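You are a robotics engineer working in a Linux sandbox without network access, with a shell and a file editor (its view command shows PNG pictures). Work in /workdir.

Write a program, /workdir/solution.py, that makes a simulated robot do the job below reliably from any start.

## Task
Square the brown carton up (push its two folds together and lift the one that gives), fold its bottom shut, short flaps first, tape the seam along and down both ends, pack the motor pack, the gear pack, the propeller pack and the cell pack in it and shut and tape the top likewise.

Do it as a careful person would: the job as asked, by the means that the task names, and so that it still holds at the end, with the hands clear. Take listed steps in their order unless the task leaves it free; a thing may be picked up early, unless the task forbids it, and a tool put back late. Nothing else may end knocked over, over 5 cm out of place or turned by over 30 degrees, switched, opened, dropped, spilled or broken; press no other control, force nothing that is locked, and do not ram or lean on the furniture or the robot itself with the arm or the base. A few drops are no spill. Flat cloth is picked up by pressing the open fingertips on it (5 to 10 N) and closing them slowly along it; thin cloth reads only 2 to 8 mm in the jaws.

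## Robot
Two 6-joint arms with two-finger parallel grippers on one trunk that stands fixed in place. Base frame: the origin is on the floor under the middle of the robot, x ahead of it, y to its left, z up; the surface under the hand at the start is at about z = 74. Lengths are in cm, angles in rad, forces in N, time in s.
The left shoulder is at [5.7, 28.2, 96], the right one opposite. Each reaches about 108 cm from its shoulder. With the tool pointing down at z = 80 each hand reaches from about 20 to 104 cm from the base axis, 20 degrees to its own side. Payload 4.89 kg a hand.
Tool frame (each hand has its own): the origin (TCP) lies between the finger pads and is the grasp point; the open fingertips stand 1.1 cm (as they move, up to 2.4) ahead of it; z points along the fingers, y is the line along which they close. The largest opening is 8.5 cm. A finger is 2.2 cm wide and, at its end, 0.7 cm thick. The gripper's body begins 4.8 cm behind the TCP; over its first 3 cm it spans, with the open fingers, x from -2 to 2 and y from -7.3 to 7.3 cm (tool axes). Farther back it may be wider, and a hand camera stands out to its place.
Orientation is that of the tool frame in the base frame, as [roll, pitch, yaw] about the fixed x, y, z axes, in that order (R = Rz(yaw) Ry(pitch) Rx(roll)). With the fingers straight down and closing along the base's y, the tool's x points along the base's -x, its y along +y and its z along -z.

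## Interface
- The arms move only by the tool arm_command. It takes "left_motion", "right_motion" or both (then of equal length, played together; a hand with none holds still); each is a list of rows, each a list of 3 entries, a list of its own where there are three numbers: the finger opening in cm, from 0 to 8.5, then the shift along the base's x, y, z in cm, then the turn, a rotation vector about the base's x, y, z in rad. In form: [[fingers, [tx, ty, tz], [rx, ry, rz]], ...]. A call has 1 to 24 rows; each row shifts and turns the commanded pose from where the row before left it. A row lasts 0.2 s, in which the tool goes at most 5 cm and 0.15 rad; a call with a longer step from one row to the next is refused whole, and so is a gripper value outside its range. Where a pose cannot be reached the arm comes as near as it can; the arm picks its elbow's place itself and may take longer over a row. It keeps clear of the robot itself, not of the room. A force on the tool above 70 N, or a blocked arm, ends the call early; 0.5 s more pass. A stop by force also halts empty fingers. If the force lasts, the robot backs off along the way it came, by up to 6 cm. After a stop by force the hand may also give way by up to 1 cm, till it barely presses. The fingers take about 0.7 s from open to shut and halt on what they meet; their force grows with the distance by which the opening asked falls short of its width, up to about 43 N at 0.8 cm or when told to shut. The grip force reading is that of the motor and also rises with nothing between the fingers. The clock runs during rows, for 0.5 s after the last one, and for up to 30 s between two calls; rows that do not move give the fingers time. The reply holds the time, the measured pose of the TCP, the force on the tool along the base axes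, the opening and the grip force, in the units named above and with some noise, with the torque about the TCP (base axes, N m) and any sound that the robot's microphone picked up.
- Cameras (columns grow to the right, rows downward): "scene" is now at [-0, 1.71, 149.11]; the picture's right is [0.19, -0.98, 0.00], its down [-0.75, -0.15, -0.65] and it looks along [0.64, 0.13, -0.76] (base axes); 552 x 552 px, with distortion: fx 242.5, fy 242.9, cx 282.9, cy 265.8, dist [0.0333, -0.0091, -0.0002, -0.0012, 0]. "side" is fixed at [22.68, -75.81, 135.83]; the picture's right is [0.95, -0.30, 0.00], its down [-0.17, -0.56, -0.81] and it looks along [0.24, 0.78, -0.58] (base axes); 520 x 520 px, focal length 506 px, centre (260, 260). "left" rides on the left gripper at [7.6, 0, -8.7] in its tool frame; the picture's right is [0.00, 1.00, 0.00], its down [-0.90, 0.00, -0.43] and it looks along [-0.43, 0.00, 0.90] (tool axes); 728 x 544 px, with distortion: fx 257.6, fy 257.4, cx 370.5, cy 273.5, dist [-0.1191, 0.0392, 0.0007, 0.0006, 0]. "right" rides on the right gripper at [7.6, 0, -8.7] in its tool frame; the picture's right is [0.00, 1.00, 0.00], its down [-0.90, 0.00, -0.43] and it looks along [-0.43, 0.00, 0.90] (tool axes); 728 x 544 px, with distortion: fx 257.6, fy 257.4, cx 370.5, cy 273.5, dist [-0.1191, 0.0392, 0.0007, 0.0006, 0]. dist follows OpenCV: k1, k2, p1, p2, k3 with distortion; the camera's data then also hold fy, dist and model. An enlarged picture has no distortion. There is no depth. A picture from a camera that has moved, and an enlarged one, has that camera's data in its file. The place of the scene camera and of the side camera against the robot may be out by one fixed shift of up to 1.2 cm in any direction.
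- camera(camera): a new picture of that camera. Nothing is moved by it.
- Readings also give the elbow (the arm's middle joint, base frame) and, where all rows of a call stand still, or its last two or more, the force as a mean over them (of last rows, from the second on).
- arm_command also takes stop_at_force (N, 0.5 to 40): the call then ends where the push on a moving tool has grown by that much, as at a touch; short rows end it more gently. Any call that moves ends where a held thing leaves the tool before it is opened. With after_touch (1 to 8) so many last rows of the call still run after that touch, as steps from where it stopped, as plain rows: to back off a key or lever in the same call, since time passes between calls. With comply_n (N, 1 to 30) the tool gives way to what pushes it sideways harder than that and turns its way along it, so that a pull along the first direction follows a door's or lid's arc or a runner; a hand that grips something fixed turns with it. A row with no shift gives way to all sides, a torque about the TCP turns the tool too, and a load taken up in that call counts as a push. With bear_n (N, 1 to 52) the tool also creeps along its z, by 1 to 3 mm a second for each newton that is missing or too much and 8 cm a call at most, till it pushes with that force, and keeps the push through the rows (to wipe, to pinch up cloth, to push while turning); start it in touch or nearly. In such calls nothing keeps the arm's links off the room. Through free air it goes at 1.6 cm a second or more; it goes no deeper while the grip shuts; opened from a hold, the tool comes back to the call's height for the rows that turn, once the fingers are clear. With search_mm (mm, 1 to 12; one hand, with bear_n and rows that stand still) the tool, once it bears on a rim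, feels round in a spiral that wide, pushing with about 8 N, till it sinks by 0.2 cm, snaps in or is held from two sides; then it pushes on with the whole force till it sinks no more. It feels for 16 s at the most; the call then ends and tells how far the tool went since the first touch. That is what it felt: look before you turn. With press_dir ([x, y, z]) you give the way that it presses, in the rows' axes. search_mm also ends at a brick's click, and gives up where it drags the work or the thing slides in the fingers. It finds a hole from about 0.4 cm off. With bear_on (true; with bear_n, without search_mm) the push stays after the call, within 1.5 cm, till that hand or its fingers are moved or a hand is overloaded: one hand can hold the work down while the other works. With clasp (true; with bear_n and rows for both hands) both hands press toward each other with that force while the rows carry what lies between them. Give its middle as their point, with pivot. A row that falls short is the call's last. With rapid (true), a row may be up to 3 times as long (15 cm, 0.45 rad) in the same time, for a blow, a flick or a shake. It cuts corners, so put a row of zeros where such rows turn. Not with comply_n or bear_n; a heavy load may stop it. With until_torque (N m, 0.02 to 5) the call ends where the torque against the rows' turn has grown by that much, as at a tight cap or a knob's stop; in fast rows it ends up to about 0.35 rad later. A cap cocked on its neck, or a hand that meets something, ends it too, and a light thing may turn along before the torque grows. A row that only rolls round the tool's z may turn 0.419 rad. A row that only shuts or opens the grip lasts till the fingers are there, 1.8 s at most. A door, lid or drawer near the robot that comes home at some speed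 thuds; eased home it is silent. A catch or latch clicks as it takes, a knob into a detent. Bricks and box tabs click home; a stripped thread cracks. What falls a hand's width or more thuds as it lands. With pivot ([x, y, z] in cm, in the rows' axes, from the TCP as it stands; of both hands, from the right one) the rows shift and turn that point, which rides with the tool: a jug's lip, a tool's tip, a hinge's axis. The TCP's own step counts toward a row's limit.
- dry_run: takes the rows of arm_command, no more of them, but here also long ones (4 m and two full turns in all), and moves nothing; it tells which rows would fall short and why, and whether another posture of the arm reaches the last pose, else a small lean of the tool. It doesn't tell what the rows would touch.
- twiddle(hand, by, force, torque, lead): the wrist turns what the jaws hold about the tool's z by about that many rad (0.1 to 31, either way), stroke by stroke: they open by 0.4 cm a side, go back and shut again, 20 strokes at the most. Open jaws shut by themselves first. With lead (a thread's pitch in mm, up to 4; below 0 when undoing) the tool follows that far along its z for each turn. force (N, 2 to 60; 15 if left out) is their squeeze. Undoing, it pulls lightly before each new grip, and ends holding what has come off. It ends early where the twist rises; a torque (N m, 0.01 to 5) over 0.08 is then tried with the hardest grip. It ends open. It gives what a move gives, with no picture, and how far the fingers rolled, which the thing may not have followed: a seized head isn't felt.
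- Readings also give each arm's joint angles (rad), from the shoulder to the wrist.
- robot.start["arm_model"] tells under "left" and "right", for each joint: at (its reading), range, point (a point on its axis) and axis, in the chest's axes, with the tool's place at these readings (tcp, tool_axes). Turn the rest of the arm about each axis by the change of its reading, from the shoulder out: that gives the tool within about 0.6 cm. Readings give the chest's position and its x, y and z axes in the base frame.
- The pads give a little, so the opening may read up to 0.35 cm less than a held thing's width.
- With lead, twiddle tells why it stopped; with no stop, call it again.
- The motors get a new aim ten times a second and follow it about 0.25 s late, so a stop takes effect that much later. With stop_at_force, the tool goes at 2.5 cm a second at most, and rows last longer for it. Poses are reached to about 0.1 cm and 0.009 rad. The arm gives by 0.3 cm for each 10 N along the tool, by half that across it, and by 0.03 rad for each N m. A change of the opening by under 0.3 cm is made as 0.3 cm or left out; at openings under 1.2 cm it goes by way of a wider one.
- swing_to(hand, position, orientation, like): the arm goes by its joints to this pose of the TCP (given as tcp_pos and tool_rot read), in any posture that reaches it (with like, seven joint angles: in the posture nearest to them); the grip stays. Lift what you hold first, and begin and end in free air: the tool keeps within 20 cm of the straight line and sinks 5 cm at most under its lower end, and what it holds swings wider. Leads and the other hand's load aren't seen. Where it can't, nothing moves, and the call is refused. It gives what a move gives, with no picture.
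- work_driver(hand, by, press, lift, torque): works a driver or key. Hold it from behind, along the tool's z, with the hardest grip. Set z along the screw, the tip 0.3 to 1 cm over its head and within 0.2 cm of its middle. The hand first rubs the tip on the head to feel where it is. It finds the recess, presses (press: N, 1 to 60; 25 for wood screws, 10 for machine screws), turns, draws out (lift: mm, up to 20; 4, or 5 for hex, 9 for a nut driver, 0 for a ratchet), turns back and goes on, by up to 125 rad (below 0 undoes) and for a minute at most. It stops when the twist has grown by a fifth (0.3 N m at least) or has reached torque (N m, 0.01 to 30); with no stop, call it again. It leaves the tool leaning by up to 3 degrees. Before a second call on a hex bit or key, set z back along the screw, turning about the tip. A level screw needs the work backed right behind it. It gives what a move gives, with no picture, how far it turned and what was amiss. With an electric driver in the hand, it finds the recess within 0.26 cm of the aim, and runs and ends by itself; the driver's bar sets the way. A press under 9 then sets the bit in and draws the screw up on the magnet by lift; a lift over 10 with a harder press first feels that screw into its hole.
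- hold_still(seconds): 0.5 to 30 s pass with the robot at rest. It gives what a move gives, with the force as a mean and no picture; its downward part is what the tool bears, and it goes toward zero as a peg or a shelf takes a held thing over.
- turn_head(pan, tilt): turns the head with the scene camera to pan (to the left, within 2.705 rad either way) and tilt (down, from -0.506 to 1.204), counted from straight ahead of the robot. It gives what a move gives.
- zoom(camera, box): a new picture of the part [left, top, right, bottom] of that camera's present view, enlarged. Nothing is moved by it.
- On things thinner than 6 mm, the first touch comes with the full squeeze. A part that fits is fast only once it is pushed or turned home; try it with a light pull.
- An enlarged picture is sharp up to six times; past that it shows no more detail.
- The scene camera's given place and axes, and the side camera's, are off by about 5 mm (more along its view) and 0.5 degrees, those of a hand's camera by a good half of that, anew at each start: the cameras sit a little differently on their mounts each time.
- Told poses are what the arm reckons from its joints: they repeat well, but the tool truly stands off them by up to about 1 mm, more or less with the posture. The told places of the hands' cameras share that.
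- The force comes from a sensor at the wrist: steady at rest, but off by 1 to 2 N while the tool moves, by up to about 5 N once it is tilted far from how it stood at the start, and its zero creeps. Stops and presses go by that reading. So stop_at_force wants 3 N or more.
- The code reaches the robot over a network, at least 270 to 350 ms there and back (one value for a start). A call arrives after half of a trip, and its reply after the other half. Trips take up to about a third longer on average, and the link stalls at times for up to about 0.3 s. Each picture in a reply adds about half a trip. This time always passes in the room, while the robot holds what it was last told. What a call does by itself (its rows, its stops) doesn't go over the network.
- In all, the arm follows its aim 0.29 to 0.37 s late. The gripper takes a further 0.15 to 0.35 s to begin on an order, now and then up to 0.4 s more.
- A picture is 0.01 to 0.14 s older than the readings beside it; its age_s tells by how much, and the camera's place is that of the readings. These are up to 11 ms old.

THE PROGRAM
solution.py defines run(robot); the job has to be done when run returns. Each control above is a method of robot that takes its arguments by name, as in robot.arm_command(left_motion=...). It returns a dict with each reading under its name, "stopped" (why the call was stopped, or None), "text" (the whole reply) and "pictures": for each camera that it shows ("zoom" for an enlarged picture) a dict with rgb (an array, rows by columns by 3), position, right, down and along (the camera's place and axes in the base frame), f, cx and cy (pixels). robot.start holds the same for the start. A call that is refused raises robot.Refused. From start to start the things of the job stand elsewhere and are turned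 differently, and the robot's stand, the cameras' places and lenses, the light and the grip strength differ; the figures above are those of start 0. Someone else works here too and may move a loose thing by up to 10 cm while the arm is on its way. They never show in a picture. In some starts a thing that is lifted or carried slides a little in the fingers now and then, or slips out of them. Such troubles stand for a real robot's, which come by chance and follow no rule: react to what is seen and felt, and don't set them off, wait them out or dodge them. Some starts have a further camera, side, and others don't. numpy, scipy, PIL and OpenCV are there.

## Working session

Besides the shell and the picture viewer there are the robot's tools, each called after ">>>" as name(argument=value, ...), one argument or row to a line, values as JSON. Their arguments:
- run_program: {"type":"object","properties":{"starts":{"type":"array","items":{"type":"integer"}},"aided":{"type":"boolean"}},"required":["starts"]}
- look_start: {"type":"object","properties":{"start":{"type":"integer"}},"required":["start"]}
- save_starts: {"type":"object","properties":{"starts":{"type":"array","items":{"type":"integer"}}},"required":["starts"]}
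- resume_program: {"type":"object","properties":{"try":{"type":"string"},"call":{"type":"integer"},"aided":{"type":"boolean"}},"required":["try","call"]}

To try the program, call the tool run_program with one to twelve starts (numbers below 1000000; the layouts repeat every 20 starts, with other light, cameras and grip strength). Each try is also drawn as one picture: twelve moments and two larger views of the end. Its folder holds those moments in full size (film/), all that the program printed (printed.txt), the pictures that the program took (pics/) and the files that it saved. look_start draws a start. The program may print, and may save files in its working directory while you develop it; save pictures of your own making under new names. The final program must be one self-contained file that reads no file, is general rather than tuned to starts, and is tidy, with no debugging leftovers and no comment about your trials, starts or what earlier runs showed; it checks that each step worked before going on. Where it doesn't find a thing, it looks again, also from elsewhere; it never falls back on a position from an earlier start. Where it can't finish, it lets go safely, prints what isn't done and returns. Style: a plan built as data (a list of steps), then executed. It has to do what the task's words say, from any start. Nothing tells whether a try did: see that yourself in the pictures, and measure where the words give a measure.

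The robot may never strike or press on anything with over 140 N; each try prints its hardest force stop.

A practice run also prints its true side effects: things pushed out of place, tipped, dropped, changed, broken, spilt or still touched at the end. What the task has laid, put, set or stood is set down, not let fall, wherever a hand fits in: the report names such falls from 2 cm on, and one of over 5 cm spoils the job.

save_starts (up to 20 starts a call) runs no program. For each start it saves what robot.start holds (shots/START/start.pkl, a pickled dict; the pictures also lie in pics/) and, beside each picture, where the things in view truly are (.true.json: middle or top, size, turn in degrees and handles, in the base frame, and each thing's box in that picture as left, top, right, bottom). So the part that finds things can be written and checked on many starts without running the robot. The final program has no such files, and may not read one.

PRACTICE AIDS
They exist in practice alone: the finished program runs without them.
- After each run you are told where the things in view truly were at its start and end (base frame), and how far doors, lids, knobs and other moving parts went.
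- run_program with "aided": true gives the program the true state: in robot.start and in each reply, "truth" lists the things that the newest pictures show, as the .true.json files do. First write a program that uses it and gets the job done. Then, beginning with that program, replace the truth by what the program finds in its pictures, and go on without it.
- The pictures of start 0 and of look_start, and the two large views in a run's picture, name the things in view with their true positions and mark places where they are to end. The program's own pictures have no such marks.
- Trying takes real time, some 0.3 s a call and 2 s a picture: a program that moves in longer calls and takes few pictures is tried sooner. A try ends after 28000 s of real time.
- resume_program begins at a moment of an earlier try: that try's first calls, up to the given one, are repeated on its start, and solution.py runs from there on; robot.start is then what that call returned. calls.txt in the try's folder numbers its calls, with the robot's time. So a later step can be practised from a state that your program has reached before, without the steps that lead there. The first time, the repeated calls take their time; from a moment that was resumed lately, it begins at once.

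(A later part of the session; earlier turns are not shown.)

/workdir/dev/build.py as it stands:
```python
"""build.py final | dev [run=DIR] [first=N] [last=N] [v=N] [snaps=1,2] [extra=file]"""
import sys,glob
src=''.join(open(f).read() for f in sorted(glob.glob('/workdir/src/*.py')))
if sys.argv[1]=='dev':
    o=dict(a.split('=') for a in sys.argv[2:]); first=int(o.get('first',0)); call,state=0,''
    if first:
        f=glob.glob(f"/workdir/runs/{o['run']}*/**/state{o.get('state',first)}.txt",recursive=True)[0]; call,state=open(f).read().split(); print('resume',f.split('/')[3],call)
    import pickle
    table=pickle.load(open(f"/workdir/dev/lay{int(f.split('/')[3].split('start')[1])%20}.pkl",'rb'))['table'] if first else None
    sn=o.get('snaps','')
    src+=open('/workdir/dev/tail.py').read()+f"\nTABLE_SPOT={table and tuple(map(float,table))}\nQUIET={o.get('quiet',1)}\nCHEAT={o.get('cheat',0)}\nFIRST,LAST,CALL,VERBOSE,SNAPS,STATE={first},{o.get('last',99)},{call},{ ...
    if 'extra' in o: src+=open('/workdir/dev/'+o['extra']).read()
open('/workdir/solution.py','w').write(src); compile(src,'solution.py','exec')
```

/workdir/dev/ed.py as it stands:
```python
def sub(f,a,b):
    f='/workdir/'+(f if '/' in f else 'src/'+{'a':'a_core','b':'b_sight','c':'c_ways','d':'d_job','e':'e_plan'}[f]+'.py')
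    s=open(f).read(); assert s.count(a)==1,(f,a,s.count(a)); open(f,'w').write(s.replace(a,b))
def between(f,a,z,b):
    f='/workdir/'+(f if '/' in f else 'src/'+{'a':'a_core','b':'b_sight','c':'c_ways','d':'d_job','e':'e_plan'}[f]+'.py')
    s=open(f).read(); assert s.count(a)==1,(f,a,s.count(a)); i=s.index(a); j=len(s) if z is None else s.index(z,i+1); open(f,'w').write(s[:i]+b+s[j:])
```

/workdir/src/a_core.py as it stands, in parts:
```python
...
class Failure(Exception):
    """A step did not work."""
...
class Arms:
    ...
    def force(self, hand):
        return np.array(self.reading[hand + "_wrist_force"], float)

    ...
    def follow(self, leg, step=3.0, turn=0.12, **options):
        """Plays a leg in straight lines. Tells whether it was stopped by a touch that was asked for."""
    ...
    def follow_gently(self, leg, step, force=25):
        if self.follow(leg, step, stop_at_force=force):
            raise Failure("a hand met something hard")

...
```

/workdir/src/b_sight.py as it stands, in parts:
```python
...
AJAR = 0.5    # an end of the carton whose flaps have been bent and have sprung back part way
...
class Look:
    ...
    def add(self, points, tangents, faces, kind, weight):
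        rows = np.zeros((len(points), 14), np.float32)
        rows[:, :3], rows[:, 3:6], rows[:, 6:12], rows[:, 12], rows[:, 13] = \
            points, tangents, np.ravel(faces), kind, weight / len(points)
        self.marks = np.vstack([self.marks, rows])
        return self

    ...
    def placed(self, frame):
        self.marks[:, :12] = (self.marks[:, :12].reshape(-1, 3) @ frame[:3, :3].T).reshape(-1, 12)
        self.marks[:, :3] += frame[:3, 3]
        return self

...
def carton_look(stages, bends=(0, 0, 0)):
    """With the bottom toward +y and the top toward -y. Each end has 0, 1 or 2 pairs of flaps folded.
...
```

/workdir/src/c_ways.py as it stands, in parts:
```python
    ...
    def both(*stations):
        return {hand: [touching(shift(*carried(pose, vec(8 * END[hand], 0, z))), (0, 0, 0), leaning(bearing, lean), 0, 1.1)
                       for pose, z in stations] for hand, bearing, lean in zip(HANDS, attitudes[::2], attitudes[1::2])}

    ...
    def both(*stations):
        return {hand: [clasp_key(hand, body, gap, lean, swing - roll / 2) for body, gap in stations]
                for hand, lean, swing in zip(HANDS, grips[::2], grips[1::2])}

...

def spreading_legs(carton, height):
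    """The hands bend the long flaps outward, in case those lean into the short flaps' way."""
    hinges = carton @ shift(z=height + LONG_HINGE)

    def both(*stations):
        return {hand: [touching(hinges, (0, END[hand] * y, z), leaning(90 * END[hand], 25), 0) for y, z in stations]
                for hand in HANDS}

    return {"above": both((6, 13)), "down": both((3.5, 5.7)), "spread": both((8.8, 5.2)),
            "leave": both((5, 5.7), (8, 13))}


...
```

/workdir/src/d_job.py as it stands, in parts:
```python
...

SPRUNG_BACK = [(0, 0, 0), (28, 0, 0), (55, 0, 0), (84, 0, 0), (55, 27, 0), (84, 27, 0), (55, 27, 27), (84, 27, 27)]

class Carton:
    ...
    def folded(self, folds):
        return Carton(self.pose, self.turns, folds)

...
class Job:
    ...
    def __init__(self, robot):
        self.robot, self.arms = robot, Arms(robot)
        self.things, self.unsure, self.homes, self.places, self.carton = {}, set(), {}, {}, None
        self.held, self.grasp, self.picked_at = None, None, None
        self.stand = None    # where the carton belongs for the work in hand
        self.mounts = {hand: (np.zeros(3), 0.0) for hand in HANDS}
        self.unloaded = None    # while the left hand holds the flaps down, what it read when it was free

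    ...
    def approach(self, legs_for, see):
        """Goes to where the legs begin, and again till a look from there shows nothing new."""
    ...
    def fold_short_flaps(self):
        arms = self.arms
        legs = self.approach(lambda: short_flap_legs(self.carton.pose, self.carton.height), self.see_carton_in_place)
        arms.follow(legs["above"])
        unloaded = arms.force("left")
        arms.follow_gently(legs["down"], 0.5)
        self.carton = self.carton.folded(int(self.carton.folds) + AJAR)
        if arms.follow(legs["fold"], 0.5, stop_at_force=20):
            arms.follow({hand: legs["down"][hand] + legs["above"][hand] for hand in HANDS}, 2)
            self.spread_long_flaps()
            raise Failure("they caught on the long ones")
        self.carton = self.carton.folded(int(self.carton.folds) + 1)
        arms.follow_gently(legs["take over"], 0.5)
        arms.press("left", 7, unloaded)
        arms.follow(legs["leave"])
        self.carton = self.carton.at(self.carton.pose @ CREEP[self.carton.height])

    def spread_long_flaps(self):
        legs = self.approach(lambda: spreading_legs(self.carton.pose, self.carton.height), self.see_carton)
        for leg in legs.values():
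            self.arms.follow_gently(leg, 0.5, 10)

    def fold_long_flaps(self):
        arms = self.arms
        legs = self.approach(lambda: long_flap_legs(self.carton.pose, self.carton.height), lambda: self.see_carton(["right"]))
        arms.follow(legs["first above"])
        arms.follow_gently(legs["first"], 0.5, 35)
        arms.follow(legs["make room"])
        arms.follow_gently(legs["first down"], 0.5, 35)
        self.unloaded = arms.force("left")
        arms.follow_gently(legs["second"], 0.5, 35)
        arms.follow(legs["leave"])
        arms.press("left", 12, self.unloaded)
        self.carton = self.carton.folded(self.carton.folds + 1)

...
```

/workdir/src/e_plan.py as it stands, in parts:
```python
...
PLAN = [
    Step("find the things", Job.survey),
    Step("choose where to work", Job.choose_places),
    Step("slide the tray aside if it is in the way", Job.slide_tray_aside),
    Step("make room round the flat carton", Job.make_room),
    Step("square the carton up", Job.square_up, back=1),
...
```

>>> resume_program(
  try="074_start68",
  call=513,
  aided=true,
)

```text
start 68: the program ran to its end; ended at 1637 s after 102 calls; force stops 0; side effects: kit carton back top is still touched; kit carton front top is still touched; picture: runs/075_start68/film.png
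truly, at the start (base frame, cm): brown carton middle [49.0, -13.7, 74.2], turned -91.0 degrees; motor pack middle [55.6, 19.9, 75.9], turned -20.0 degrees; brown carton inside top [45.0, -13.6, 81.8], turned -91.0 degrees; gear pack middle [52.6, 11.4, 75.7], turned -20.0 degrees; propeller pack middle [66.9, 15.9, 75.6], turned -20.0 degrees; cell pack middle [63.9, 7.4, 76.0], turned -20.0 degrees; packing tray middle [59.8, 13.6, 74.7], turned -110.0 degrees; carton leaflet middle [84.1, -23.6, 87.3], turned -96.0 degrees; brown carton back top flap middle [57.2, -28.8, 75.1], turned to 0.0 degrees (shut 90.0, open 0.0); brown carton right top flap middle [56.7, -31.8, 74.4], turned to -0.0 degrees (shut 90.0, open 0.0); brown carton back wall middle [48.8, -28.7, 75.1], turned to 178.0 degrees (shut 90.0, open 0.0); brown carton front top flap middle [57.4, -13.8, 74.2], turned to 0.0 degrees (shut 90.0, open 0.0); brown carton right wall middle [48.8, -31.7, 74.4], turned to 2.0 degrees (shut 90.0, open 0.0); brown carton left top flap middle [57.0, -10.8, 74.8], turned to 0.0 degrees (shut 90.0, open 0.0); brown carton left wall middle [49.0, -10.7, 74.8], turned to 2.0 degrees (shut 90.0, open 0.0); brown carton back bottom flap middle [40.4, -28.5, 75.1], turned to 0.0 degrees (shut 90.0, open 0.0)
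truly, at the end (base frame, cm): brown carton middle [58.3, -27.3, 78.7], turned -129.0 degrees; motor pack middle [55.0, -19.1, 76.2], turned 52.0 degrees; brown carton inside top [52.4, -22.5, 74.8], turned -129.0 degrees; gear pack middle [49.4, -26.3, 76.0], turned -129.0 degrees; propeller pack middle [54.9, -19.1, 78.9], turned 52.0 degrees; cell pack middle [49.3, -26.5, 78.9], turned -129.0 degrees; brown carton right top flap middle [47.9, -27.9, 82.9], turned to 89.7 degrees (shut 90.0, open 0.0); brown carton back top flap middle [49.2, -20.3, 83.4], turned to 89.0 degrees (shut 90.0, open 0.0); brown carton front top flap middle [55.4, -24.9, 83.3], turned to 90.0 degrees (shut 90.0, open 0.0); brown carton right wall middle [45.6, -30.9, 78.7], turned to 88.8 degrees (shut 90.0, open 0.0); brown carton right bottom flap middle [47.9, -27.9, 74.5], turned to 89.7 degrees (shut 90.0, open 0.0); brown carton back wall middle [46.2, -17.9, 78.7], turned to 91.2 degrees (shut 90.0, open 0.0); brown carton left top flap middle [56.6, -17.3, 82.9], turned to 89.7 degrees (shut 90.0, open 0.0); brown carton back bottom flap middle [49.2, -20.3, 74.2], turned to 90.0 degrees (shut 90.0, open 0.0); brown carton front bottom flap middle [55.4, -24.9, 74.2], turned to 90.0 degrees (shut 90.0, open 0.0); brown carton left bottom flap middle [56.6, -17.3, 74.5], turned to 89.7 degrees (shut 90.0, open 0.0)
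truly, parts that move: brown carton back top flap turns from 90 (shut) to 0 (open) degrees: 0 at the start, -25.3 to 89 on the way, 89 at the end; brown carton right top flap turns from 90 (shut) to 0 (open) degrees: -0 at the start, -0 to 100.5 on the way, 89.7 at the end; brown carton back wall turns from 90 (shut) to 0 (open) degrees: 178 at the start, 45 to 178 on the way, 91.2 at the end; brown carton front top flap turns from 90 (shut) to 0 (open) degrees: 0 at the start, -26.1 to 90.3 on the way, 90 at the end; brown carton right wall turns from 90 (shut) to 0 (open) degrees: 2 at the start, 2 to 135 on the way, 88.8 at the end; brown carton left top flap turns from 90 (shut) to 0 (open) degrees: 0 at the start, 0 to 101.4 on the way, 89.7 at the end; brown carton left wall turns from 90 (shut) to 0 (open) degrees: 2 at the start, 2 to 135 on the way, 88.8 at the end; brown carton back bottom flap turns from 90 (shut) to 0 (open) degrees: 0 at the start, -12.6 to 90.3 on the way, 90 at the end
9 rbf=90 rtf=100
  605 1609s travel:443 r1 l[0.2 -0.9 4.6] R[-0.6 0.8 -1.3]w4.00
  606 1610s fold_long_flaps:1805 r1 l[0.0 -1.0 4.9] R[0.1 1.1 -1.8]w4.00
  607 1616s fold_long_flaps:1806 r24 l[0.1 -1.4 4.5] R[-0.6 -0.4 3.4]w4.00
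  608 1617s fold_long_flaps:1806 r4 l[0.3 -0.2 4.4] R[-0.7 -1.3 2.0]w4.03
  609 1620s fold_long_flaps:1807 r10 L[0.4 -0.6 1.0]w7.00 r[-0.3 -0.5 1.7]
  610 1624s fold_long_flaps:1808 r11 l[0.5 -0.8 1.2] R[-1.0 6.2 9.9]w4.00
  611 1629s fold_long_flaps:1810 r24 L[-3.7 -2.8 17.5]w7.16 r[-0.9 5.7 9.8]
  612 1633s fold_long_flaps:1810 r15 L[1.4 -4.1 10.0]w7.07 r[-0.9 6.0 9.9]
  613 1635s fold_long_flaps:1811 r5 l[1.5 -2.6 10.5] R[-0.5 1.5 -1.9]w4.00
  614 1636s press:403 r1 L[1.7 -2.2 12.3]w7.07 r[-0.6 1.1 -1.7]
  615 snap F[ 0.31 -7.69  4.7 ] B[0.23 7.63 4.7 ] L[10.98 -0.07  4.7 ] R[-10.37   0.07   4.7 ] dyaw -0.8 bbf=90 btf=89 bw=91 fbf=90 ftf=90 lbf=90 ltf=90 lw=89 rbf=90 rtf=90 rw=89
#35 have the tape gun at hand while holding the top @615 1636s
END @615 1636s
```

```bash
cd /workdir && head -48 runs/075_start68/printed.txt | cut -c1-180; grep -c "" runs/075_start68/printed.txt; grep "Could\|^#" runs/075_start68/printed.txt | cut -c1-120
```

```text
#31 have the carton in its place for the top @513 1373s
#32 have the tape gun at hand for the top @513 1373s
#33 fold the top's short flaps @513 1373s
  514 1380s travel:443 r20 L[-1.1 -1.1 2.8]w8.51 R[1.8 1.8 0.4]w0.00
  516 carton 3,2 moved [0.3 0.2 1.1] fit 0.32 err [-0.1 0.1 0.4] bw=91 fbf=90 ftf=4 lbf=90 lw=89 rbf=90 rw=89
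  517 1383s travel:443 r1 L[-1.0 -0.8 2.8]w8.51 R[1.3 2.4 -0.6]w0.00
  518 1384s fold_short_flaps:1783 r1 L[-0.7 -1.0 2.7]w8.51 R[1.5 2.3 -0.5]w0.00
  519 1388s fold_short_flaps:1785 r14 L[-0.7 -1.0 2.5]w8.51 R[1.9 2.0 -0.5]w0.00
  520 1391s fold_short_flaps:1787 r24 L[2.5 -0.1 3.9]w8.51 R[-1.8 1.5 0.7]w0.00 STOP row 8 (right hand): the force on the tool changed
  521 1393s fold_short_flaps:1788 r6 L[-0.9 -0.8 2.0]w8.51 R[1.1 2.4 -0.4]w0.00
  522 1397s travel:443 r14 L[0.9 -0.8 -0.1]w0.00 R[0.2 0.5 -2.1]w0.00
  524 carton 3,2.5 moved [0.1 -0.0 -0.7] fit 0.38 err [-0.1 0.1 -0.3] bbf=90 bw=91 fbf=90 ftf=4 lbf=90 lw=89 rbf=90 rw=89
  525 1409s travel:443 r1 L[0.7 -0.5 0.2]w0.00 R[0.2 0.9 -1.4]w0.00
  526 1410s spread_long_flaps:1800 r1 L[0.7 -0.6 0.0]w0.00 R[0.3 0.7 -1.6]w0.00
  527 1414s spread_long_flaps:1800 r16 L[1.4 -0.2 0.7]w0.00 R[0.1 0.2 -1.0]w0.00
  528 1417s spread_long_flaps:1800 r11 L[1.2 -6.5 -0.1]w0.00 R[-0.1 5.9 -2.6]w0.00
  529 1423s spread_long_flaps:1800 r24 L[1.0 -0.4 0.1]w0.00 R[-0.3 1.4 -2.1]w0.00
  531 snap F[ 0.26 -7.71  4.7 ] B[0.03 7.64 4.7 ] L[10.88 -0.03  4.7 ] R[-10.5    0.02   4.7 ] dyaw 0.3 bbf=90 btf=-10 bw=91 fbf=90 ftf=-9 lw=89 rbf=90 rw=89
Could not fold the top's short flaps: they caught on the long ones.
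  532 1426s withdraw:2064 r1 L[0.5 -0.3 -0.2]w1.48 r[-0.2 1.6 -2.1]
  533 1427s withdraw:2064 r1 l[0.5 -0.1 0.1] R[-0.3 1.6 -2.0]w1.48
  534 1430s withdraw:2065 r7 L[1.0 -0.3 0.1]w1.48 R[-0.3 1.0 -1.9]w1.48
#31 have the carton in its place for the top @534 1430s
#32 have the tape gun at hand for the top @534 1430s
#33 fold the top's short flaps @534 1430s
  535 1436s travel:443 r19 L[-1.0 -0.4 2.6]w8.51 R[2.3 2.7 0.4]w0.00
  537 carton 3,2.5 moved [-0.1 -0.6 -4.0] fit 0.30 err [-0.3 -0.6 -4.4] bbf=90 btf=-10 bw=91 fbf=90 ftf=-9 lbf=90 lw=89 rbf=90 rw=89
  538 1446s travel:443 r3 L[-0.6 -0.9 2.2]w8.51 R[1.5 2.7 0.6]w0.00
  539 1447s fold_short_flaps:1783 r1 L[-1.0 -0.6 2.2]w8.51 R[1.8 3.0 0.2]w0.00
  540 1451s fold_short_flaps:1785 r14 L[-1.4 -0.5 2.3]w8.51 R[1.2 2.0 1.1]w0.00
  541 1457s fold_short_flaps:1787 r24 L[0.8 -0.9 5.5]w8.51 R[0.3 4.2 5.0]w0.00
  542 1459s fold_short_flaps:1787 r4 L[1.1 -1.6 5.6]w8.51 R[0.1 3.8 5.9]w0.00
  543 1462s fold_short_flaps:1792 r14 L[-0.7 -1.3 2.9]w8.57 r[2.1 4.7 4.9]
  544 1464s press:403 r1 L[0.2 -0.5 4.7]w8.57 r[1.2 4.3 3.3]
  545 1465s press:403 r1 L[0.3 -0.2 5.5]w8.60 r[2.0 4.6 2.4]
  546 1466s press:403 r1 L[0.1 -0.3 5.6]w8.60 r[2.0 4.7 2.2]
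  547 1467s press:403 r1 L[0.6 -0.2 5.3]w8.60 r[1.8 4.7 2.5]
  548 1468s press:403 r1 L[0.8 -0.4 5.5]w8.57 r[2.1 4.7 2.2]
  549 1470s press:403 r1 L[0.2 -0.7 5.7]w8.57 r[2.0 4.8 2.2]
  550 1472s fold_short_flaps:1794 r7 l[0.1 -0.6 4.9] R[1.5 3.4 -0.3]w0.00
  551 snap F[ 0.53 -6.93  4.7 ] B[-0.86  8.29  4.7 ] L[10.5   1.41  4.7 ] R[-10.83  -0.05   4.7 ] dyaw 4.4 bbf=90 btf=-10 bw=91 fbf=90 ftf=-9 lbf=90 ltf=100 lw=89 rbf=90 rtf=99 rw=
#34 fold the top's long flaps @551 1472s
  552 1477s travel:443 r15 l[-1.3 -1.2 4.1] R[-0.5 0.4 -1.0]w4.00
  554 carton 3,3 moved [-0.4 0.7 4.6] fit 0.37 err [-0.3 0.0 0.2] bbf=90 btf=-10 bw=91 fbf=90 ftf=-9 lbf=90 ltf=100 lw=89 rbf=90 rtf=99
  555 1480s travel:443 r2 l[-2.0 -0.1 4.5] R[-0.6 1.8 -1.0]w4.00
  556 1481s fold_long_flaps:1805 r1 l[-1.8 0.2 4.8] R[-0.2 1.3 -1.4]w4.00
  557 1487s fold_long_flaps:1806 r24 l[-0.4 -1.9 4.1] R[-0.5 12.3 24.1]w4.09
  558 1489s fold_long_flaps:1806 r4 l[0.8 -1.8 4.1] R[2.0 9.0 9.7]w4.00
113
#31 have the carton in its place for the top @513 1373s
#32 have the tape gun at hand for the top @513 1373s
#33 fold the top's short flaps @513 1373s
Could not fold the top's short flaps: they caught on the long ones.
#31 have the carton in its place for the top @534 1430s
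#32 have the tape gun at hand for the top @534 1430s
#33 fold the top's short flaps @534 1430s
#34 fold the top's long flaps @551 1472s
Could not fold the top's long flaps: a hand met something hard.
#31 have the carton in its place for the top @564 1501s
#32 have the tape gun at hand for the top @564 1501s
#33 fold the top's short flaps @564 1501s
Could not fold the top's short flaps: they caught on the long ones.
#31 have the carton in its place for the top @584 1561s
#32 have the tape gun at hand for the top @584 1561s
#33 fold the top's short flaps @584 1561s
#34 fold the top's long flaps @601 1600s
#35 have the tape gun at hand while holding the top @615 1636s
```

```bash
cd /workdir && sed -n 49,92p runs/075_start68/printed.txt | cut -c1-180
```

```text
  559 1492s fold_long_flaps:1807 r10 L[0.8 -1.0 1.0]w7.04 r[-0.0 0.9 -1.8]
  560 1494s fold_long_flaps:1808 r11 l[0.7 -0.8 1.3] R[-0.8 1.3 -0.9]w4.00 STOP row 7 (right hand): the force on the tool changed
  561 snap F[ 0.1  -8.36  4.7 ] B[0.59 7.03 4.7 ] L[11.08 -1.18  4.7 ] R[-10.31  -0.09   4.7 ] dyaw -3.2 bbf=90 btf=-10 bw=91 fbf=90 ftf=18 lbf=90 ltf=84 lw=89 rbf=90 rtf=78 rw=89
Could not fold the top's long flaps: a hand met something hard.
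  562 1496s withdraw:2064 r1 L[0.5 -0.7 0.9]w8.51 r[-2.1 1.4 -0.7]
  563 1498s withdraw:2064 r1 l[0.6 -1.0 1.0] R[-0.6 0.3 -1.4]w5.53
  564 1501s withdraw:2065 r7 L[0.5 -0.7 0.9]w8.51 R[-0.6 1.3 -2.6]w5.53
#31 have the carton in its place for the top @564 1501s
#32 have the tape gun at hand for the top @564 1501s
#33 fold the top's short flaps @564 1501s
  565 1506s travel:443 r18 L[-0.9 -1.1 2.4]w8.51 R[1.9 2.5 0.0]w0.00
  567 carton 3,2.5 moved [0.4 -0.6 -2.5] fit 0.30 err [0.1 0.0 0.7] bbf=90 btf=-10 bw=91 fbf=90 ftf=18 lbf=90 ltf=84 lw=89 rbf=90 rtf=78 rw=89
  568 1514s travel:443 r2 L[-0.6 -1.1 2.1]w8.51 R[0.9 2.7 0.1]w0.00
  569 1516s fold_short_flaps:1783 r1 L[-0.7 -1.1 2.6]w8.51 R[1.7 2.1 0.5]w0.00
  570 1519s fold_short_flaps:1785 r14 L[-1.4 -1.2 2.7]w8.51 R[2.0 2.8 1.4]w0.00
  571 1524s fold_short_flaps:1787 r24 L[-0.9 -1.2 2.4]w8.51 R[1.9 3.0 3.4]w0.00 STOP row 21 (right hand): the force on the tool change
  572 1527s fold_short_flaps:1788 r8 L[-0.9 -1.0 2.0]w8.51 R[1.8 2.2 -0.6]w0.00
  573 1532s travel:443 r15 L[1.4 -0.5 0.4]w0.00 R[0.1 1.6 -0.8]w0.00
  575 carton 3,2.5 moved [0.3 -0.2 -0.4] fit 0.31 err [-0.1 0.1 0.3] bbf=90 btf=-10 bw=91 fbf=90 ftf=18 lbf=90 ltf=84 lw=89 rbf=90 rtf=78 rw=89
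  576 1540s travel:443 r1 L[0.8 -0.7 0.1]w0.00 R[0.1 0.7 -1.9]w0.00
  577 1541s spread_long_flaps:1800 r1 L[0.8 -0.5 0.3]w0.00 R[-0.5 0.4 -2.0]w0.00
  578 1546s spread_long_flaps:1800 r16 L[1.1 -0.0 0.8]w0.00 R[-1.0 2.3 -0.2]w0.00
  579 1549s spread_long_flaps:1800 r11 L[0.5 -6.8 0.5]w0.00 R[-2.0 6.8 0.4]w0.00
  580 1555s spread_long_flaps:1800 r24 L[0.8 -0.7 0.3]w0.00 R[-0.9 1.5 -1.2]w0.00
  581 snap F[ 0.3  -7.63  4.7 ] B[0.07 7.69 4.7 ] L[10.88 -0.05  4.7 ] R[-10.45   0.03   4.7 ] dyaw -0.3 bbf=90 btf=-10 bw=91 fbf=90 ftf=-3 ltf=59 lw=89 rbf=90 rtf=59 rw=89
Could not fold the top's short flaps: they caught on the long ones.
  582 1557s withdraw:2064 r1 L[0.9 -1.0 0.4]w1.48 r[-1.0 1.5 -1.0]
  583 1558s withdraw:2064 r1 l[0.8 -0.7 0.4] R[-0.8 1.5 -1.1]w1.48
  584 1561s withdraw:2065 r7 L[0.4 -1.0 0.4]w1.48 R[-0.4 1.9 -1.8]w1.48
#31 have the carton in its place for the top @584 1561s
#32 have the tape gun at hand for the top @584 1561s
#33 fold the top's short flaps @584 1561s
  585 1566s travel:443 r19 L[-1.0 -1.2 2.2]w8.51 R[1.6 2.7 0.3]w0.00
  587 carton 3,2.5 moved [0.3 0.1 0.2] fit 0.36 err [0.0 0.1 0.5] bbf=90 btf=-10 bw=91 fbf=90 ftf=-3 lbf=90 ltf=59 lw=89 rbf=90 rtf=59 rw=89
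  588 1574s travel:443 r1 L[-0.8 -1.1 2.1]w8.51 R[1.3 2.9 -0.2]w0.00
  589 1575s fold_short_flaps:1783 r1 L[-0.6 -1.3 2.1]w8.51 R[0.9 2.5 0.2]w0.00
  590 1580s fold_short_flaps:1785 r14 L[-0.9 -1.1 2.9]w8.51 R[1.5 3.1 1.2]w0.00
  591 1586s fold_short_flaps:1787 r24 L[-1.0 -1.0 4.1]w8.48 R[0.4 3.4 6.6]w0.00
  592 1587s fold_short_flaps:1787 r4 L[0.0 -0.9 4.3]w8.51 R[1.2 3.4 4.7]w0.00
  593 1591s fold_short_flaps:1792 r14 L[0.5 -1.0 1.5]w8.51 r[2.0 3.4 4.2]
  594 1592s press:403 r1 L[0.1 -0.6 4.4]w8.51 r[2.3 4.0 2.9]
  595 1594s press:403 r1 L[0.4 -0.6 4.3]w8.51 r[2.5 4.2 2.4]
  596 1595s press:403 r1 L[-0.0 -1.1 4.7]w8.51 r[2.6 4.0 2.3]
  597 1596s press:403 r1 L[-0.3 -1.0 5.1]w8.51 r[2.4 4.1 2.5]
```

```bash
cd /workdir && sed -n 46,67p runs/074_start68/printed.txt | grep -v "fallen\|search\|see_thing" | cut -c1-200; echo; grep -n "" runs/070_start24/printed.txt | sed -n '/:#8 /,/^9[0-9]:/p' | grep -v "fallen\|search\|see_thing\|heard\|grasp" | tail -22 | cut -c1-200
```

```text
  122 331s slipping:2243 r5 l[1.3 0.6 7.3] R[-0.1 0.8 -0.1]w0.00 STOP row 5 (right hand): the held thing left the tool;
  123 snap F[ 0.18  7.83 12.1 ] B[-0.09 -7.5  12.1 ] L[10.71  0.43 12.1 ] R[-10.68  -0.02  12.1 ] dyaw 1.3 bbf=85 btf=7 bw=92 fbf=83 lbf=90 lw=88 rbf=90 rw=88
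Could not have the tape gun at hand while holding the bottom: what the right hand held has slipped out.
#7 have the tape gun at hand for the bottom @126 338s
  150 428s slipping:2243 r15 l[0.6 -0.0 -0.6] R[0.9 2.7 0.4]w2.20 STOP row 7 (right hand): the force on the tool changed
#8 fold the bottom's short flaps @153 432s
  157 carton 1,0.5 moved [0.4 2.4 5.6] fit 0.28 err [-0.1 0.4 1.3] bbf=52 bw=90 fbf=52 lbf=87 lw=90 rbf=87 rw=90
  160 carton 1,0.5 moved [0.3 2.7 7.4] fit 0.26 err [-0.1 0.6 3.1] bbf=52 bw=90 fbf=52 lbf=87 lw=90 rbf=87 rw=90
  160 carton 1,0.5 moved [0.4 2.7 7.3] fit 0.26 err [-0.1 0.6 3.0] bbf=52 bw=90 fbf=52 lbf=87 lw=90 rbf=87 rw=90
  163 carton 1,0.5 moved [-0.1 -0.2 -0.8] fit 0.30 err [-0.2 0.5 2.3] bbf=52 bw=90 fbf=52 lbf=87 lw=90 rbf=87 rw=90
  170 513s slipping:2243 r1 L[0.5 -2.9 2.2]w8.51 r[0.8 2.6 5.0] STOP row 1 (left hand): the held thing left the tool; 
#9 fold the bottom's long flaps @172 517s
  175 carton 1,1 moved [4.6 3.9 5.7] fit 0.35 err [0.1 -0.3 0.0] bbf=90 bw=91 fbf=56 ftf=10 lbf=90 lw=89 rbf=90 rw=89
  177 carton 1,1 moved [4.7 4.2 5.2] fit 0.25 err [0.3 0.1 -0.5] bbf=90 bw=91 fbf=56 ftf=10 lbf=90 lw=89 rbf=90 rw=89
  180 carton 1,1 moved [-0.0 -0.2 0.6] fit 0.29 err [0.3 -0.1 0.2] bbf=90 bw=91 fbf=56 ftf=10 lbf=90 lw=89 rbf=90 rw=89
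#10 have the tape gun at hand while holding the bottom @189 557s

51:  139 415s slipping:2225 r4 l[0.2 3.1 5.2] R[1.6 2.1 1.6]w6.01 STOP row 4 (right hand): the arm was blocked (forearm 
52:  140 snap F[ 0.45  7.87 12.2 ] B[-0.35 -7.5  12.2 ] L[10.74  0.09 12.2 ] R[-10.69   0.37  12.1 ] dyaw -0.9 bbf=84 bw=92 fbf=81 lbf=90 lw=88 rbf=90 rw=88
53:Could not have the tape gun at hand while holding the bottom: a move was stopped in row 4 (right hand): the arm was blocked (forearm on something outside); the commanded pose is now the measured on
54:  143 421s slipping:2225 r7 L[-1.7 3.5 0.4]w8.52 R[2.3 2.8 1.9]w7.51 STOP row 5 (right hand): the arm was blocked; the comm
55:#7 have the tape gun at hand for the bottom @143 421s
61:  163 500s slipping:2225 r13 l[-1.7 3.4 0.4] R[-0.4 -0.3 0.0]w2.20 STOP row 9 (right hand): the force on the tool changed
63:#8 fold the bottom's short flaps @166 504s
64:  169 carton 1,0.5 moved [0.2 1.8 5.8] fit 0.27 err [-0.1 0.5 3.6] bbf=51 bw=90 fbf=51 lbf=87 lw=90 rbf=87 rw=90
65:  172 carton 1,0.5 moved [0.2 1.5 3.8] fit 0.25 err [-0.1 0.3 1.6] bbf=51 bw=90 fbf=51 lbf=87 lw=90 rbf=87 rw=90
66:  172 carton 1,0.5 moved [0.2 1.5 3.7] fit 0.25 err [-0.2 0.2 1.6] bbf=51 bw=90 fbf=51 lbf=87 lw=90 rbf=87 rw=90
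67:  175 carton 1,0.5 moved [-0.0 0.2 1.2] fit 0.28 err [-0.2 0.4 2.8] bbf=51 bw=90 fbf=51 lbf=87 lw=90 rbf=87 rw=90
68:#9 fold the bottom's long flaps @184 587s
69:  187 carton 1,1 moved [6.6 2.3 -4.4] fit 0.28 err [0.7 -0.2 0.4] bbf=90 bw=88 fbf=57 ftf=8 lbf=90 lw=92 rbf=90 rw=92
70:  189 carton 1,1 moved [6.6 2.3 -4.9] fit 0.26 err [0.6 -0.2 -0.1] bbf=90 bw=88 fbf=57 ftf=8 lbf=90 lw=92 rbf=90 rw=92
71:  192 carton 1,1 moved [0.1 0.0 0.5] fit 0.27 err [0.7 -0.2 0.4] bbf=90 bw=88 fbf=57 ftf=8 lbf=90 lw=92 rbf=90 rw=92
72:  194 carton 1,1 moved [0.0 0.1 0.6] fit 0.24 err [0.7 -0.2 0.5] bbf=90 bw=88 fbf=57 ftf=8 lbf=90 lw=92 rbf=90 rw=92
73:#10 have the tape gun at hand while holding the bottom @204 636s
74:#11 see where the bottom's seam lies @204 636s
75:  206 carton 1,2 moved [0.8 -0.3 -2.1] fit 0.21 err [0.6 -0.3 -0.6] bbf=90 btf=5 bw=88 fbf=90 lbf=90 lw=92 rbf=90 rw=92
76:  208 carton 1,2 moved [0.8 -0.2 -0.7] fit 0.20 err [0.6 -0.2 0.8] bbf=90 btf=4 bw=88 fbf=90 lbf=90 lw=92 rbf=90 rw=92
77:#12 take the tape gun for the bottom @208 642s
80:#13 tape the bottom @218 671s
```

```bash
cd /workdir && sed -n '/^def carton_look/,/^def grasp_seen/p' src/b_sight.py; grep -n "AJAR\|\.folds" src/*.py | cut -c1-170
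```

```text
def carton_look(stages, bends=(0, 0, 0)):
    """With the bottom toward +y and the top toward -y. Each end has 0, 1 or 2 pairs of flaps folded.

    At an end that is AJAR, the short flaps, the first long one and the second have these bends.
    """
    look = Look(0.1)
    for side in (1, -1):
        x, z = side * X, side * Z
        for other in (1, -1):
            look.line((side * 10.7, -4.4, other * 7.7), (side * 10.7, 4.4, other * 7.7), 1.2, (x, other * Z))
        for end, stage in zip((1, -1), stages):
            def short_edge(out, at, weight, face):
                look.line((side * out, end * at, -7), (side * out, end * at, 7), weight, (x, face))

            def long_edge(out, at, weight, face):
                look.line((-10.3, end * at, side * out), (10.3, end * at, side * out), weight, (z, face), 12)

            short, long = (bends[0], bends[1 if side == end else 2]) if stage == AJAR else (0, 0)
            if stage < 1:
                out, at = 10.8 - 7.5 * sin(short), 4.2 + 7.5 * cos(short)
                short_edge(10.85, 4.2, 0.5, x)
                short_edge(out, at, 1, end * Y)
                for across in (7.15, -7.15):
                    look.line((side * 10.85, end * 4.5, across), (side * out, end * at, across), 0.6, (x, x), 5)
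            else:
                short_edge(10.65, 4.4 + 0.15 * stage, 1, end * Y if stage == 2 else x)
            if stage < 2:
                out, at = 7.8 - 7.5 * sin(long), 4.55 + 7.5 * cos(long)
                long_edge(7.85, 4.55, 0.6, z)
                long_edge(out, at, 1.3, end * Y)
                for along in (10.4, -10.4):
                    look.line((along, end * 4.8, side * 7.85), (along, end * at, side * out), 0.6, (z, z), 5)
            else:
                long_edge(7.75, 4.8, 1.5, end * Y)
                for across, weight in ((0.1, 0.5), (2.4, 0.6)):    # the seam, or the tape's edge
                    look.line((-10.3, end * 4.9, side * across), (10.3, end * 4.9, side * across), weight, (end * Y,) * 2, 12)
                look.patch("brown", [(side * 7, end * 4.9, across) for across in (-5.5, 5.5)], 0.6, end * Y)
        look.patch("brown", grid((-8, -3, 3, 8), (-3, 3), side * 7.85), 1, z)
    return look


def tray_look():
    look = Look().outline(corners_of(19, 25, 1.4))
    look.patch("dark", grid((-8.3, 8.3), (-11, -5, 0, 5, 11), 0.8) + grid((-4, 0, 4), (-11.5, 11.5), 0.8), 3)
    return look.patch("brown", grid((-12, 12), (-10, 0, 10), 0) + grid((-6, 6), (-15, 15), 0), 3)


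def leaflet_look():
    """Its origin is the middle of its front edge, and its x points to its back."""
    look = Look().outline([(0, -21, 0), (0, 21, 0), (13.4, 21, 26.5), (13.4, -21, 26.5)])
    look.patch("pale", [(13.4 * k, y, 26.5 * k) for k in (0.04, 0.44, 0.85) for y in (-20, -10, 0, 10, 20)], 3)
    return look.patch("brown", grid((-2,), (-18, -9, 0, 9, 18), 0), 2)


def table_look():
    """Its x points to its back."""
    look, along = Look().outline(corners_of(*TABLE_SIZE, 0), count=15), range(-60, 61, 10)
    look.patch("brown", grid((-38, -30), along, 0) + grid(range(-30, 31, 10), (68,), 0), 3)
    return look.patch("other", grid((-45, -49), along, 0), 1.5)


def gun_look():
    """Its origin lies under the handle, and its x points to the nose."""
    hub = (13.05, 2.65, 5.8)
    look = Look().circle(hub, 3.5, 2).circle(hub, 5.3).box(13, 2.2, 1.4, 4.4, 0.6, 0.5, 0.5)
    look.patch("blue", ring(hub, 2.4)).patch("orange", ring(hub, 4.5))
    return look.patch("blue", grid(np.linspace(-5, 5, 8), (0,), 3.5), 2)


def fallen_gun_look():
    """From any side. A bare metal plate hides most of the roll from below."""
    look, hub = gun_look(), vec(13.05, 2.65, 0)
    for face, out in ((Y, 1.1), (-Y, 1.1), (-Z, 1.5)):
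        look.patch("blue", [vec(x, 0, 2.9) + face * out for x in np.linspace(-5, 5, 8)], 2, face)
    for face in ring((0, 0, 0), 1, 12):
        look.patch("orange", [hub + 5.3 * face + Z * z for z in (1.5, 3, 4.5)], 0.3, face)
        look.add(hub + 5.3 * face + np.outer((0.5, 5.6), Z), cross(Z, face), (face, face), -1, 0.2)
    look.patch("blue", ring(hub + Z * 0.5, 2.6)[2:7], 0.8, -Z).patch("other", grid((7, 10, 13, 16), (-0.5, 2), 0), 1.5, -Z)
    for radius, first, last in ((3.5, 2, 7), (5.3, 0, 8)):
        look.add(ring(hub + Z * 0.5, radius)[first:last], cross(Z, ring((0, 0, 0), 1))[first:last], (-Z, -Z), -1, 0.8)
    plate = [vec(x, y, 0) for x, y in ((5.4, 4), (5.4, -1.3), (19, -3.1), (23.6, -4.4), (24.2, -3.4), (16.3, 3.9))]
    for start, end in zip(plate, plate[1:] + plate[:1]):
        look.line(start, end, np.linalg.norm(end - start) / 10, (-Z, unit(cross(end - start, Z))), 6)
    look.line((18.5, 3.2, 5.4), (21.5, -2.1, 5.4), 0.6).line((24.75, -3.35, 0.6), (24.75, -3.35, 5.4), 0.6, (Y, -Y))
    return look.circle((23.55, -3.35, 5.6), 1.2, 0.6)


def grasp_seen(view, tool, grasp):
src/b_sight.py:8:AJAR = 0.5    # an end of the carton whose flaps have been bent and have sprung back part way
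src/b_sight.py:268:    At an end that is AJAR, the short flaps, the first long one and the second have these bends.
src/b_sight.py:282:            short, long = (bends[0], bends[1 if side == end else 2]) if stage == AJAR else (0, 0)
src/d_job.py:12:        self.pose, self.turns, self.folds = pose, turns, folds
src/d_job.py:21:        return Carton(pose, self.turns + quarters if quarters else self.turns, self.folds)
src/d_job.py:40:        for angle in (72, 79, 86) if self.turns == 0 else (87.5 if self.folds else 89.5,):
src/d_job.py:44:            looks += [carton_look(self.stages, bends).placed(frame) for bends in SPRUNG_BACK[:None if AJAR in self.stages else 1]]
src/d_job.py:51:        return pose, fit + 0.08 * (AJAR in self.stages)
src/d_job.py:613:        if self.carton.folds > folds:
src/d_job.py:614:            self.carton = self.carton.folded(folds + AJAR)
src/d_job.py:626:        self.carton = self.carton.folded(int(self.carton.folds) + AJAR)
src/d_job.py:631:        self.carton = self.carton.folded(int(self.carton.folds) + 1)
src/d_job.py:653:        self.carton = self.carton.folded(self.carton.folds + 1)
```

```bash
cd /workdir && cat > /tmp/e.py <<'E'
exec(open('/workdir/dev/ed.py').read())
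sub('b','AJAR = 0.5    # an end of the carton whose flaps have been bent and have sprung back part way','AJAR = 0.5    # so much counts a pair of flaps that has been bent and has sprung back part way')
sub('b','At an end that is AJAR, the short flaps','At an end with a pair AJAR, the short flaps')
sub('b','if stage == AJAR else','if stage % 1 else')
sub('d','SPRUNG_BACK = [(0, 0, 0), (28, 0, 0), (55, 0, 0), (84, 0, 0), (55, 27, 0), (84, 27, 0), (55, 27, 27), (84, 27, 27)]',
'''SPRUNG_BACK = {AJAR: [(0, 0, 0), (28, 0, 0), (55, 0, 0), (84, 0, 0), (55, 27, 0), (84, 27, 0)],
               1 + AJAR: [(90, 52, 0), (90, 52, 27), (90, 52, 52), (90, 88, 88)]}''')
sub('d','''            looks += [carton_look(self.stages, bends).placed(frame) for bends in SPRUNG_BACK[:None if AJAR in self.stages else 1]]''',
'''            looks += [carton_look(self.stages, bends).placed(frame) for bends in SPRUNG_BACK.get(self.folds % 2, [()])]''')
sub('b','def carton_look(stages, bends=(0, 0, 0)):','def carton_look(stages, bends):')
sub('d','0.08 * (AJAR in self.stages)','0.08 * (self.folds % 1 == AJAR)')
sub('d','self.carton = self.carton.folded(folds + AJAR)','self.carton = self.carton.folded(math.ceil(self.carton.folds) - AJAR)')
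sub('d','''self.see_carton_in_place)
        arms.follow(legs["above"])
''','''self.see_carton_in_place)
        if self.carton.folds % 2 > 1:    # they are under the long ones already
            return
        arms.follow(legs["above"])
''')
sub('d','''        self.unloaded = arms.force("left")
        arms.follow_gently(legs["second"], 0.5, 35)
''','''        self.carton, self.unloaded = self.carton.folded(int(self.carton.folds) + AJAR), arms.force("left")
        arms.follow_gently(legs["second"], 0.5, 35)
''')
sub('d','self.carton = self.carton.folded(self.carton.folds + 1)','self.carton = self.carton.folded(int(self.carton.folds) + 1)')
sub('d','''        legs = self.approach(lambda: spreading_legs(self.carton.pose, self.carton.height), self.see_carton)
''','''        """A little farther each time."""
        self.spread += 0.5
        legs = self.approach(lambda: spreading_legs(self.carton.pose, self.carton.height, self.spread), self.see_carton)
''')
sub('d','''        self.stand = None    # where the carton belongs for the work in hand
''','''        self.stand = None    # where the carton belongs for the work in hand
        self.spread = 0.0    # how far the long flaps have been bent outward
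''')
sub('c','def spreading_legs(carton, height):','def spreading_legs(carton, height, spread):')
sub('c','both((8.8, 5.2))','both((7.4 + spread, 5.2))')
E
python3 /tmp/e.py; cat > dev/refold.py <<'E'

# ---- practice: the hand that holds the flaps lets go once
ONCE = set()
def failing(number):
    action = PLAN[number].action
    def act(job, *a):
        if number not in ONCE:
            ONCE.add(number); raise Failure('practice')
        action(job, *a)
    PLAN[number].action = act
for n in (10, 35): failing(n)
E
python3 dev/build.py dev run=074_start68 state=28 first=31 last=41 v=1 snaps=33,34 extra=refold.py
```

```text
resume 074_start68 513
```

>>> resume_program(
  try="074_start68",
  call=513,
  aided=true,
)

```text
start 68: the program ran to its end; ended at 1698 s after 140 calls; force stops 0; side effects: none; picture: runs/076_start68/film.png
truly, at the start (base frame, cm): brown carton middle [49.0, -13.7, 74.2], turned -91.0 degrees; motor pack middle [55.6, 19.9, 75.9], turned -20.0 degrees; brown carton inside top [45.0, -13.6, 81.8], turned -91.0 degrees; gear pack middle [52.6, 11.4, 75.7], turned -20.0 degrees; propeller pack middle [66.9, 15.9, 75.6], turned -20.0 degrees; cell pack middle [63.9, 7.4, 76.0], turned -20.0 degrees; packing tray middle [59.8, 13.6, 74.7], turned -110.0 degrees; carton leaflet middle [84.1, -23.6, 87.3], turned -96.0 degrees; brown carton back top flap middle [57.2, -28.8, 75.1], turned to 0.0 degrees (shut 90.0, open 0.0); brown carton right top flap middle [56.7, -31.8, 74.4], turned to -0.0 degrees (shut 90.0, open 0.0); brown carton back wall middle [48.8, -28.7, 75.1], turned to 178.0 degrees (shut 90.0, open 0.0); brown carton front top flap middle [57.4, -13.8, 74.2], turned to 0.0 degrees (shut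 90.0, open 0.0); brown carton right wall middle [48.8, -31.7, 74.4], turned to 2.0 degrees (shut 90.0, open 0.0); brown carton left top flap middle [57.0, -10.8, 74.8], turned to 0.0 degrees (shut 90.0, open 0.0); brown carton left wall middle [49.0, -10.7, 74.8], turned to 2.0 degrees (shut 90.0, open 0.0); brown carton back bottom flap middle [40.4, -28.5, 75.1], turned to 0.0 degrees (shut 90.0, open 0.0)
truly, at the end (base frame, cm): brown carton middle [57.6, -27.2, 78.7], turned -127.0 degrees; motor pack middle [54.1, -19.2, 76.2], turned 54.0 degrees; propeller pack middle [53.9, -19.3, 78.9], turned 54.0 degrees; cell pack middle [48.6, -26.8, 78.9], turned -127.0 degrees; brown carton right top flap middle [47.2, -28.2, 82.9], turned to 90.0 degrees (shut 90.0, open 0.0); brown carton right wall middle [45.0, -31.3, 78.7], turned to 88.8 degrees (shut 90.0, open 0.0); brown carton back top flap middle [48.2, -20.5, 83.3], turned to 90.3 degrees (shut 90.0, open 0.0); brown carton front top flap middle [54.6, -24.9, 83.3], turned to 90.3 degrees (shut 90.0, open 0.0); brown carton left top flap middle [55.5, -17.3, 82.9], turned to 90.0 degrees (shut 90.0, open 0.0); brown carton left wall middle [57.7, -14.1, 78.7], turned to 88.8 degrees (shut 90.0, open 0.0); brown carton back wall middle [45.1, -18.3, 78.7], turned to 91.2 degrees (shut 90.0, open 0.0); brown carton back bottom flap middle [48.2, -20.5, 74.2], turned to 90.0 degrees (shut 90.0, open 0.0); brown carton front bottom flap middle [54.6, -24.9, 74.2], turned to 90.0 degrees (shut 90.0, open 0.0); brown carton left bottom flap middle [55.5, -17.3, 74.5], turned to 89.7 degrees (shut 90.0, open 0.0); carton leaflet middle [86.9, -22.2, 87.3], turned -93.0 degrees; packing tray middle [59.8,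 13.7, 74.7], turned -110.0 degrees
truly, parts that move: brown carton back top flap turns from 90 (shut) to 0 (open) degrees: 0 at the start, -19.1 to 90.3 on the way, 90.3 at the end; brown carton right top flap turns from 90 (shut) to 0 (open) degrees: -0 at the start, -0 to 99.9 on the way, 90 at the end; brown carton back wall turns from 90 (shut) to 0 (open) degrees: 178 at the start, 91.1 to 178 on the way, 91.2 at the end; brown carton front top flap turns from 90 (shut) to 0 (open) degrees: 0 at the start, -20.9 to 90.3 on the way, 90.3 at the end; brown carton right wall turns from 90 (shut) to 0 (open) degrees: 2 at the start, 2 to 88.9 on the way, 88.8 at the end; brown carton left top flap turns from 90 (shut) to 0 (open) degrees: 0 at the start, 0 to 100.1 on the way, 90 at the end; brown carton left wall turns from 90 (shut) to 0 (open) degrees: 2 at the start, 2 to 88.9 on the way, 88.8 at the end; brown carton back bottom flap turns from 90 (shut) to 0 (open) degrees: 0 at the start, 0 to 90 on the way, 90 at the end
  -4.27  35.  ] heard: rip, snap, rip
  637 1652s move:1228 r2 l[1.5 2.0 14.3] R[-6.7 2.7 -2.5]w2.20 [-11.67  -5.8   35.  ] heard: rip
  639 1656s move:1228 r7 l[0.6 1.3 14.3] R[-1.1 3.2 -5.8]w2.20 [-15.67   4.    55.  ] heard: snap
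  640 1658s tape:1969 r5 L[1.9 -0.9 0.6]w6.05 r[-1.0 3.5 -5.3] STOP row 3 (left hand): the held thing left the tool; 
#39 put the tape gun back after the top @641 1660s
  643 grasp slide 1.0 turn 3.7 fit 0.59 err [-0.1 -0.0 -0.0]
  645 1677s set_down:tape gun r8 l[2.0 -0.9 0.6] R[1.6 2.5 -1.6]w2.20 STOP row 5 (right hand): the force on the tool changed
  648 see_thing tape gun [51.9 -56.9 -18.0] fit 0.40 err [-0.2 0.1 0.0] 1 tilt 0/0
#40 check the top's tape @648 1680s
  651 carton 3,4 moved [0.3 0.1 1.3] fit 0.40 err [0.0 0.0 1.4] bbf=90 btf=90 bw=91 fbf=90 ftf=90 lbf=90 ltf=90 lw=89 rbf=90 rtf=90 rw=89
  653 carton 3,4 moved [0.2 0.1 1.0] fit 0.47 err [-0.1 0.1 1.1] bbf=90 btf=90 bw=91 fbf=90 ftf=90 lbf=90 ltf=90 lw=89 rbf=90 rtf=90 rw=89
END @653 1697s
```

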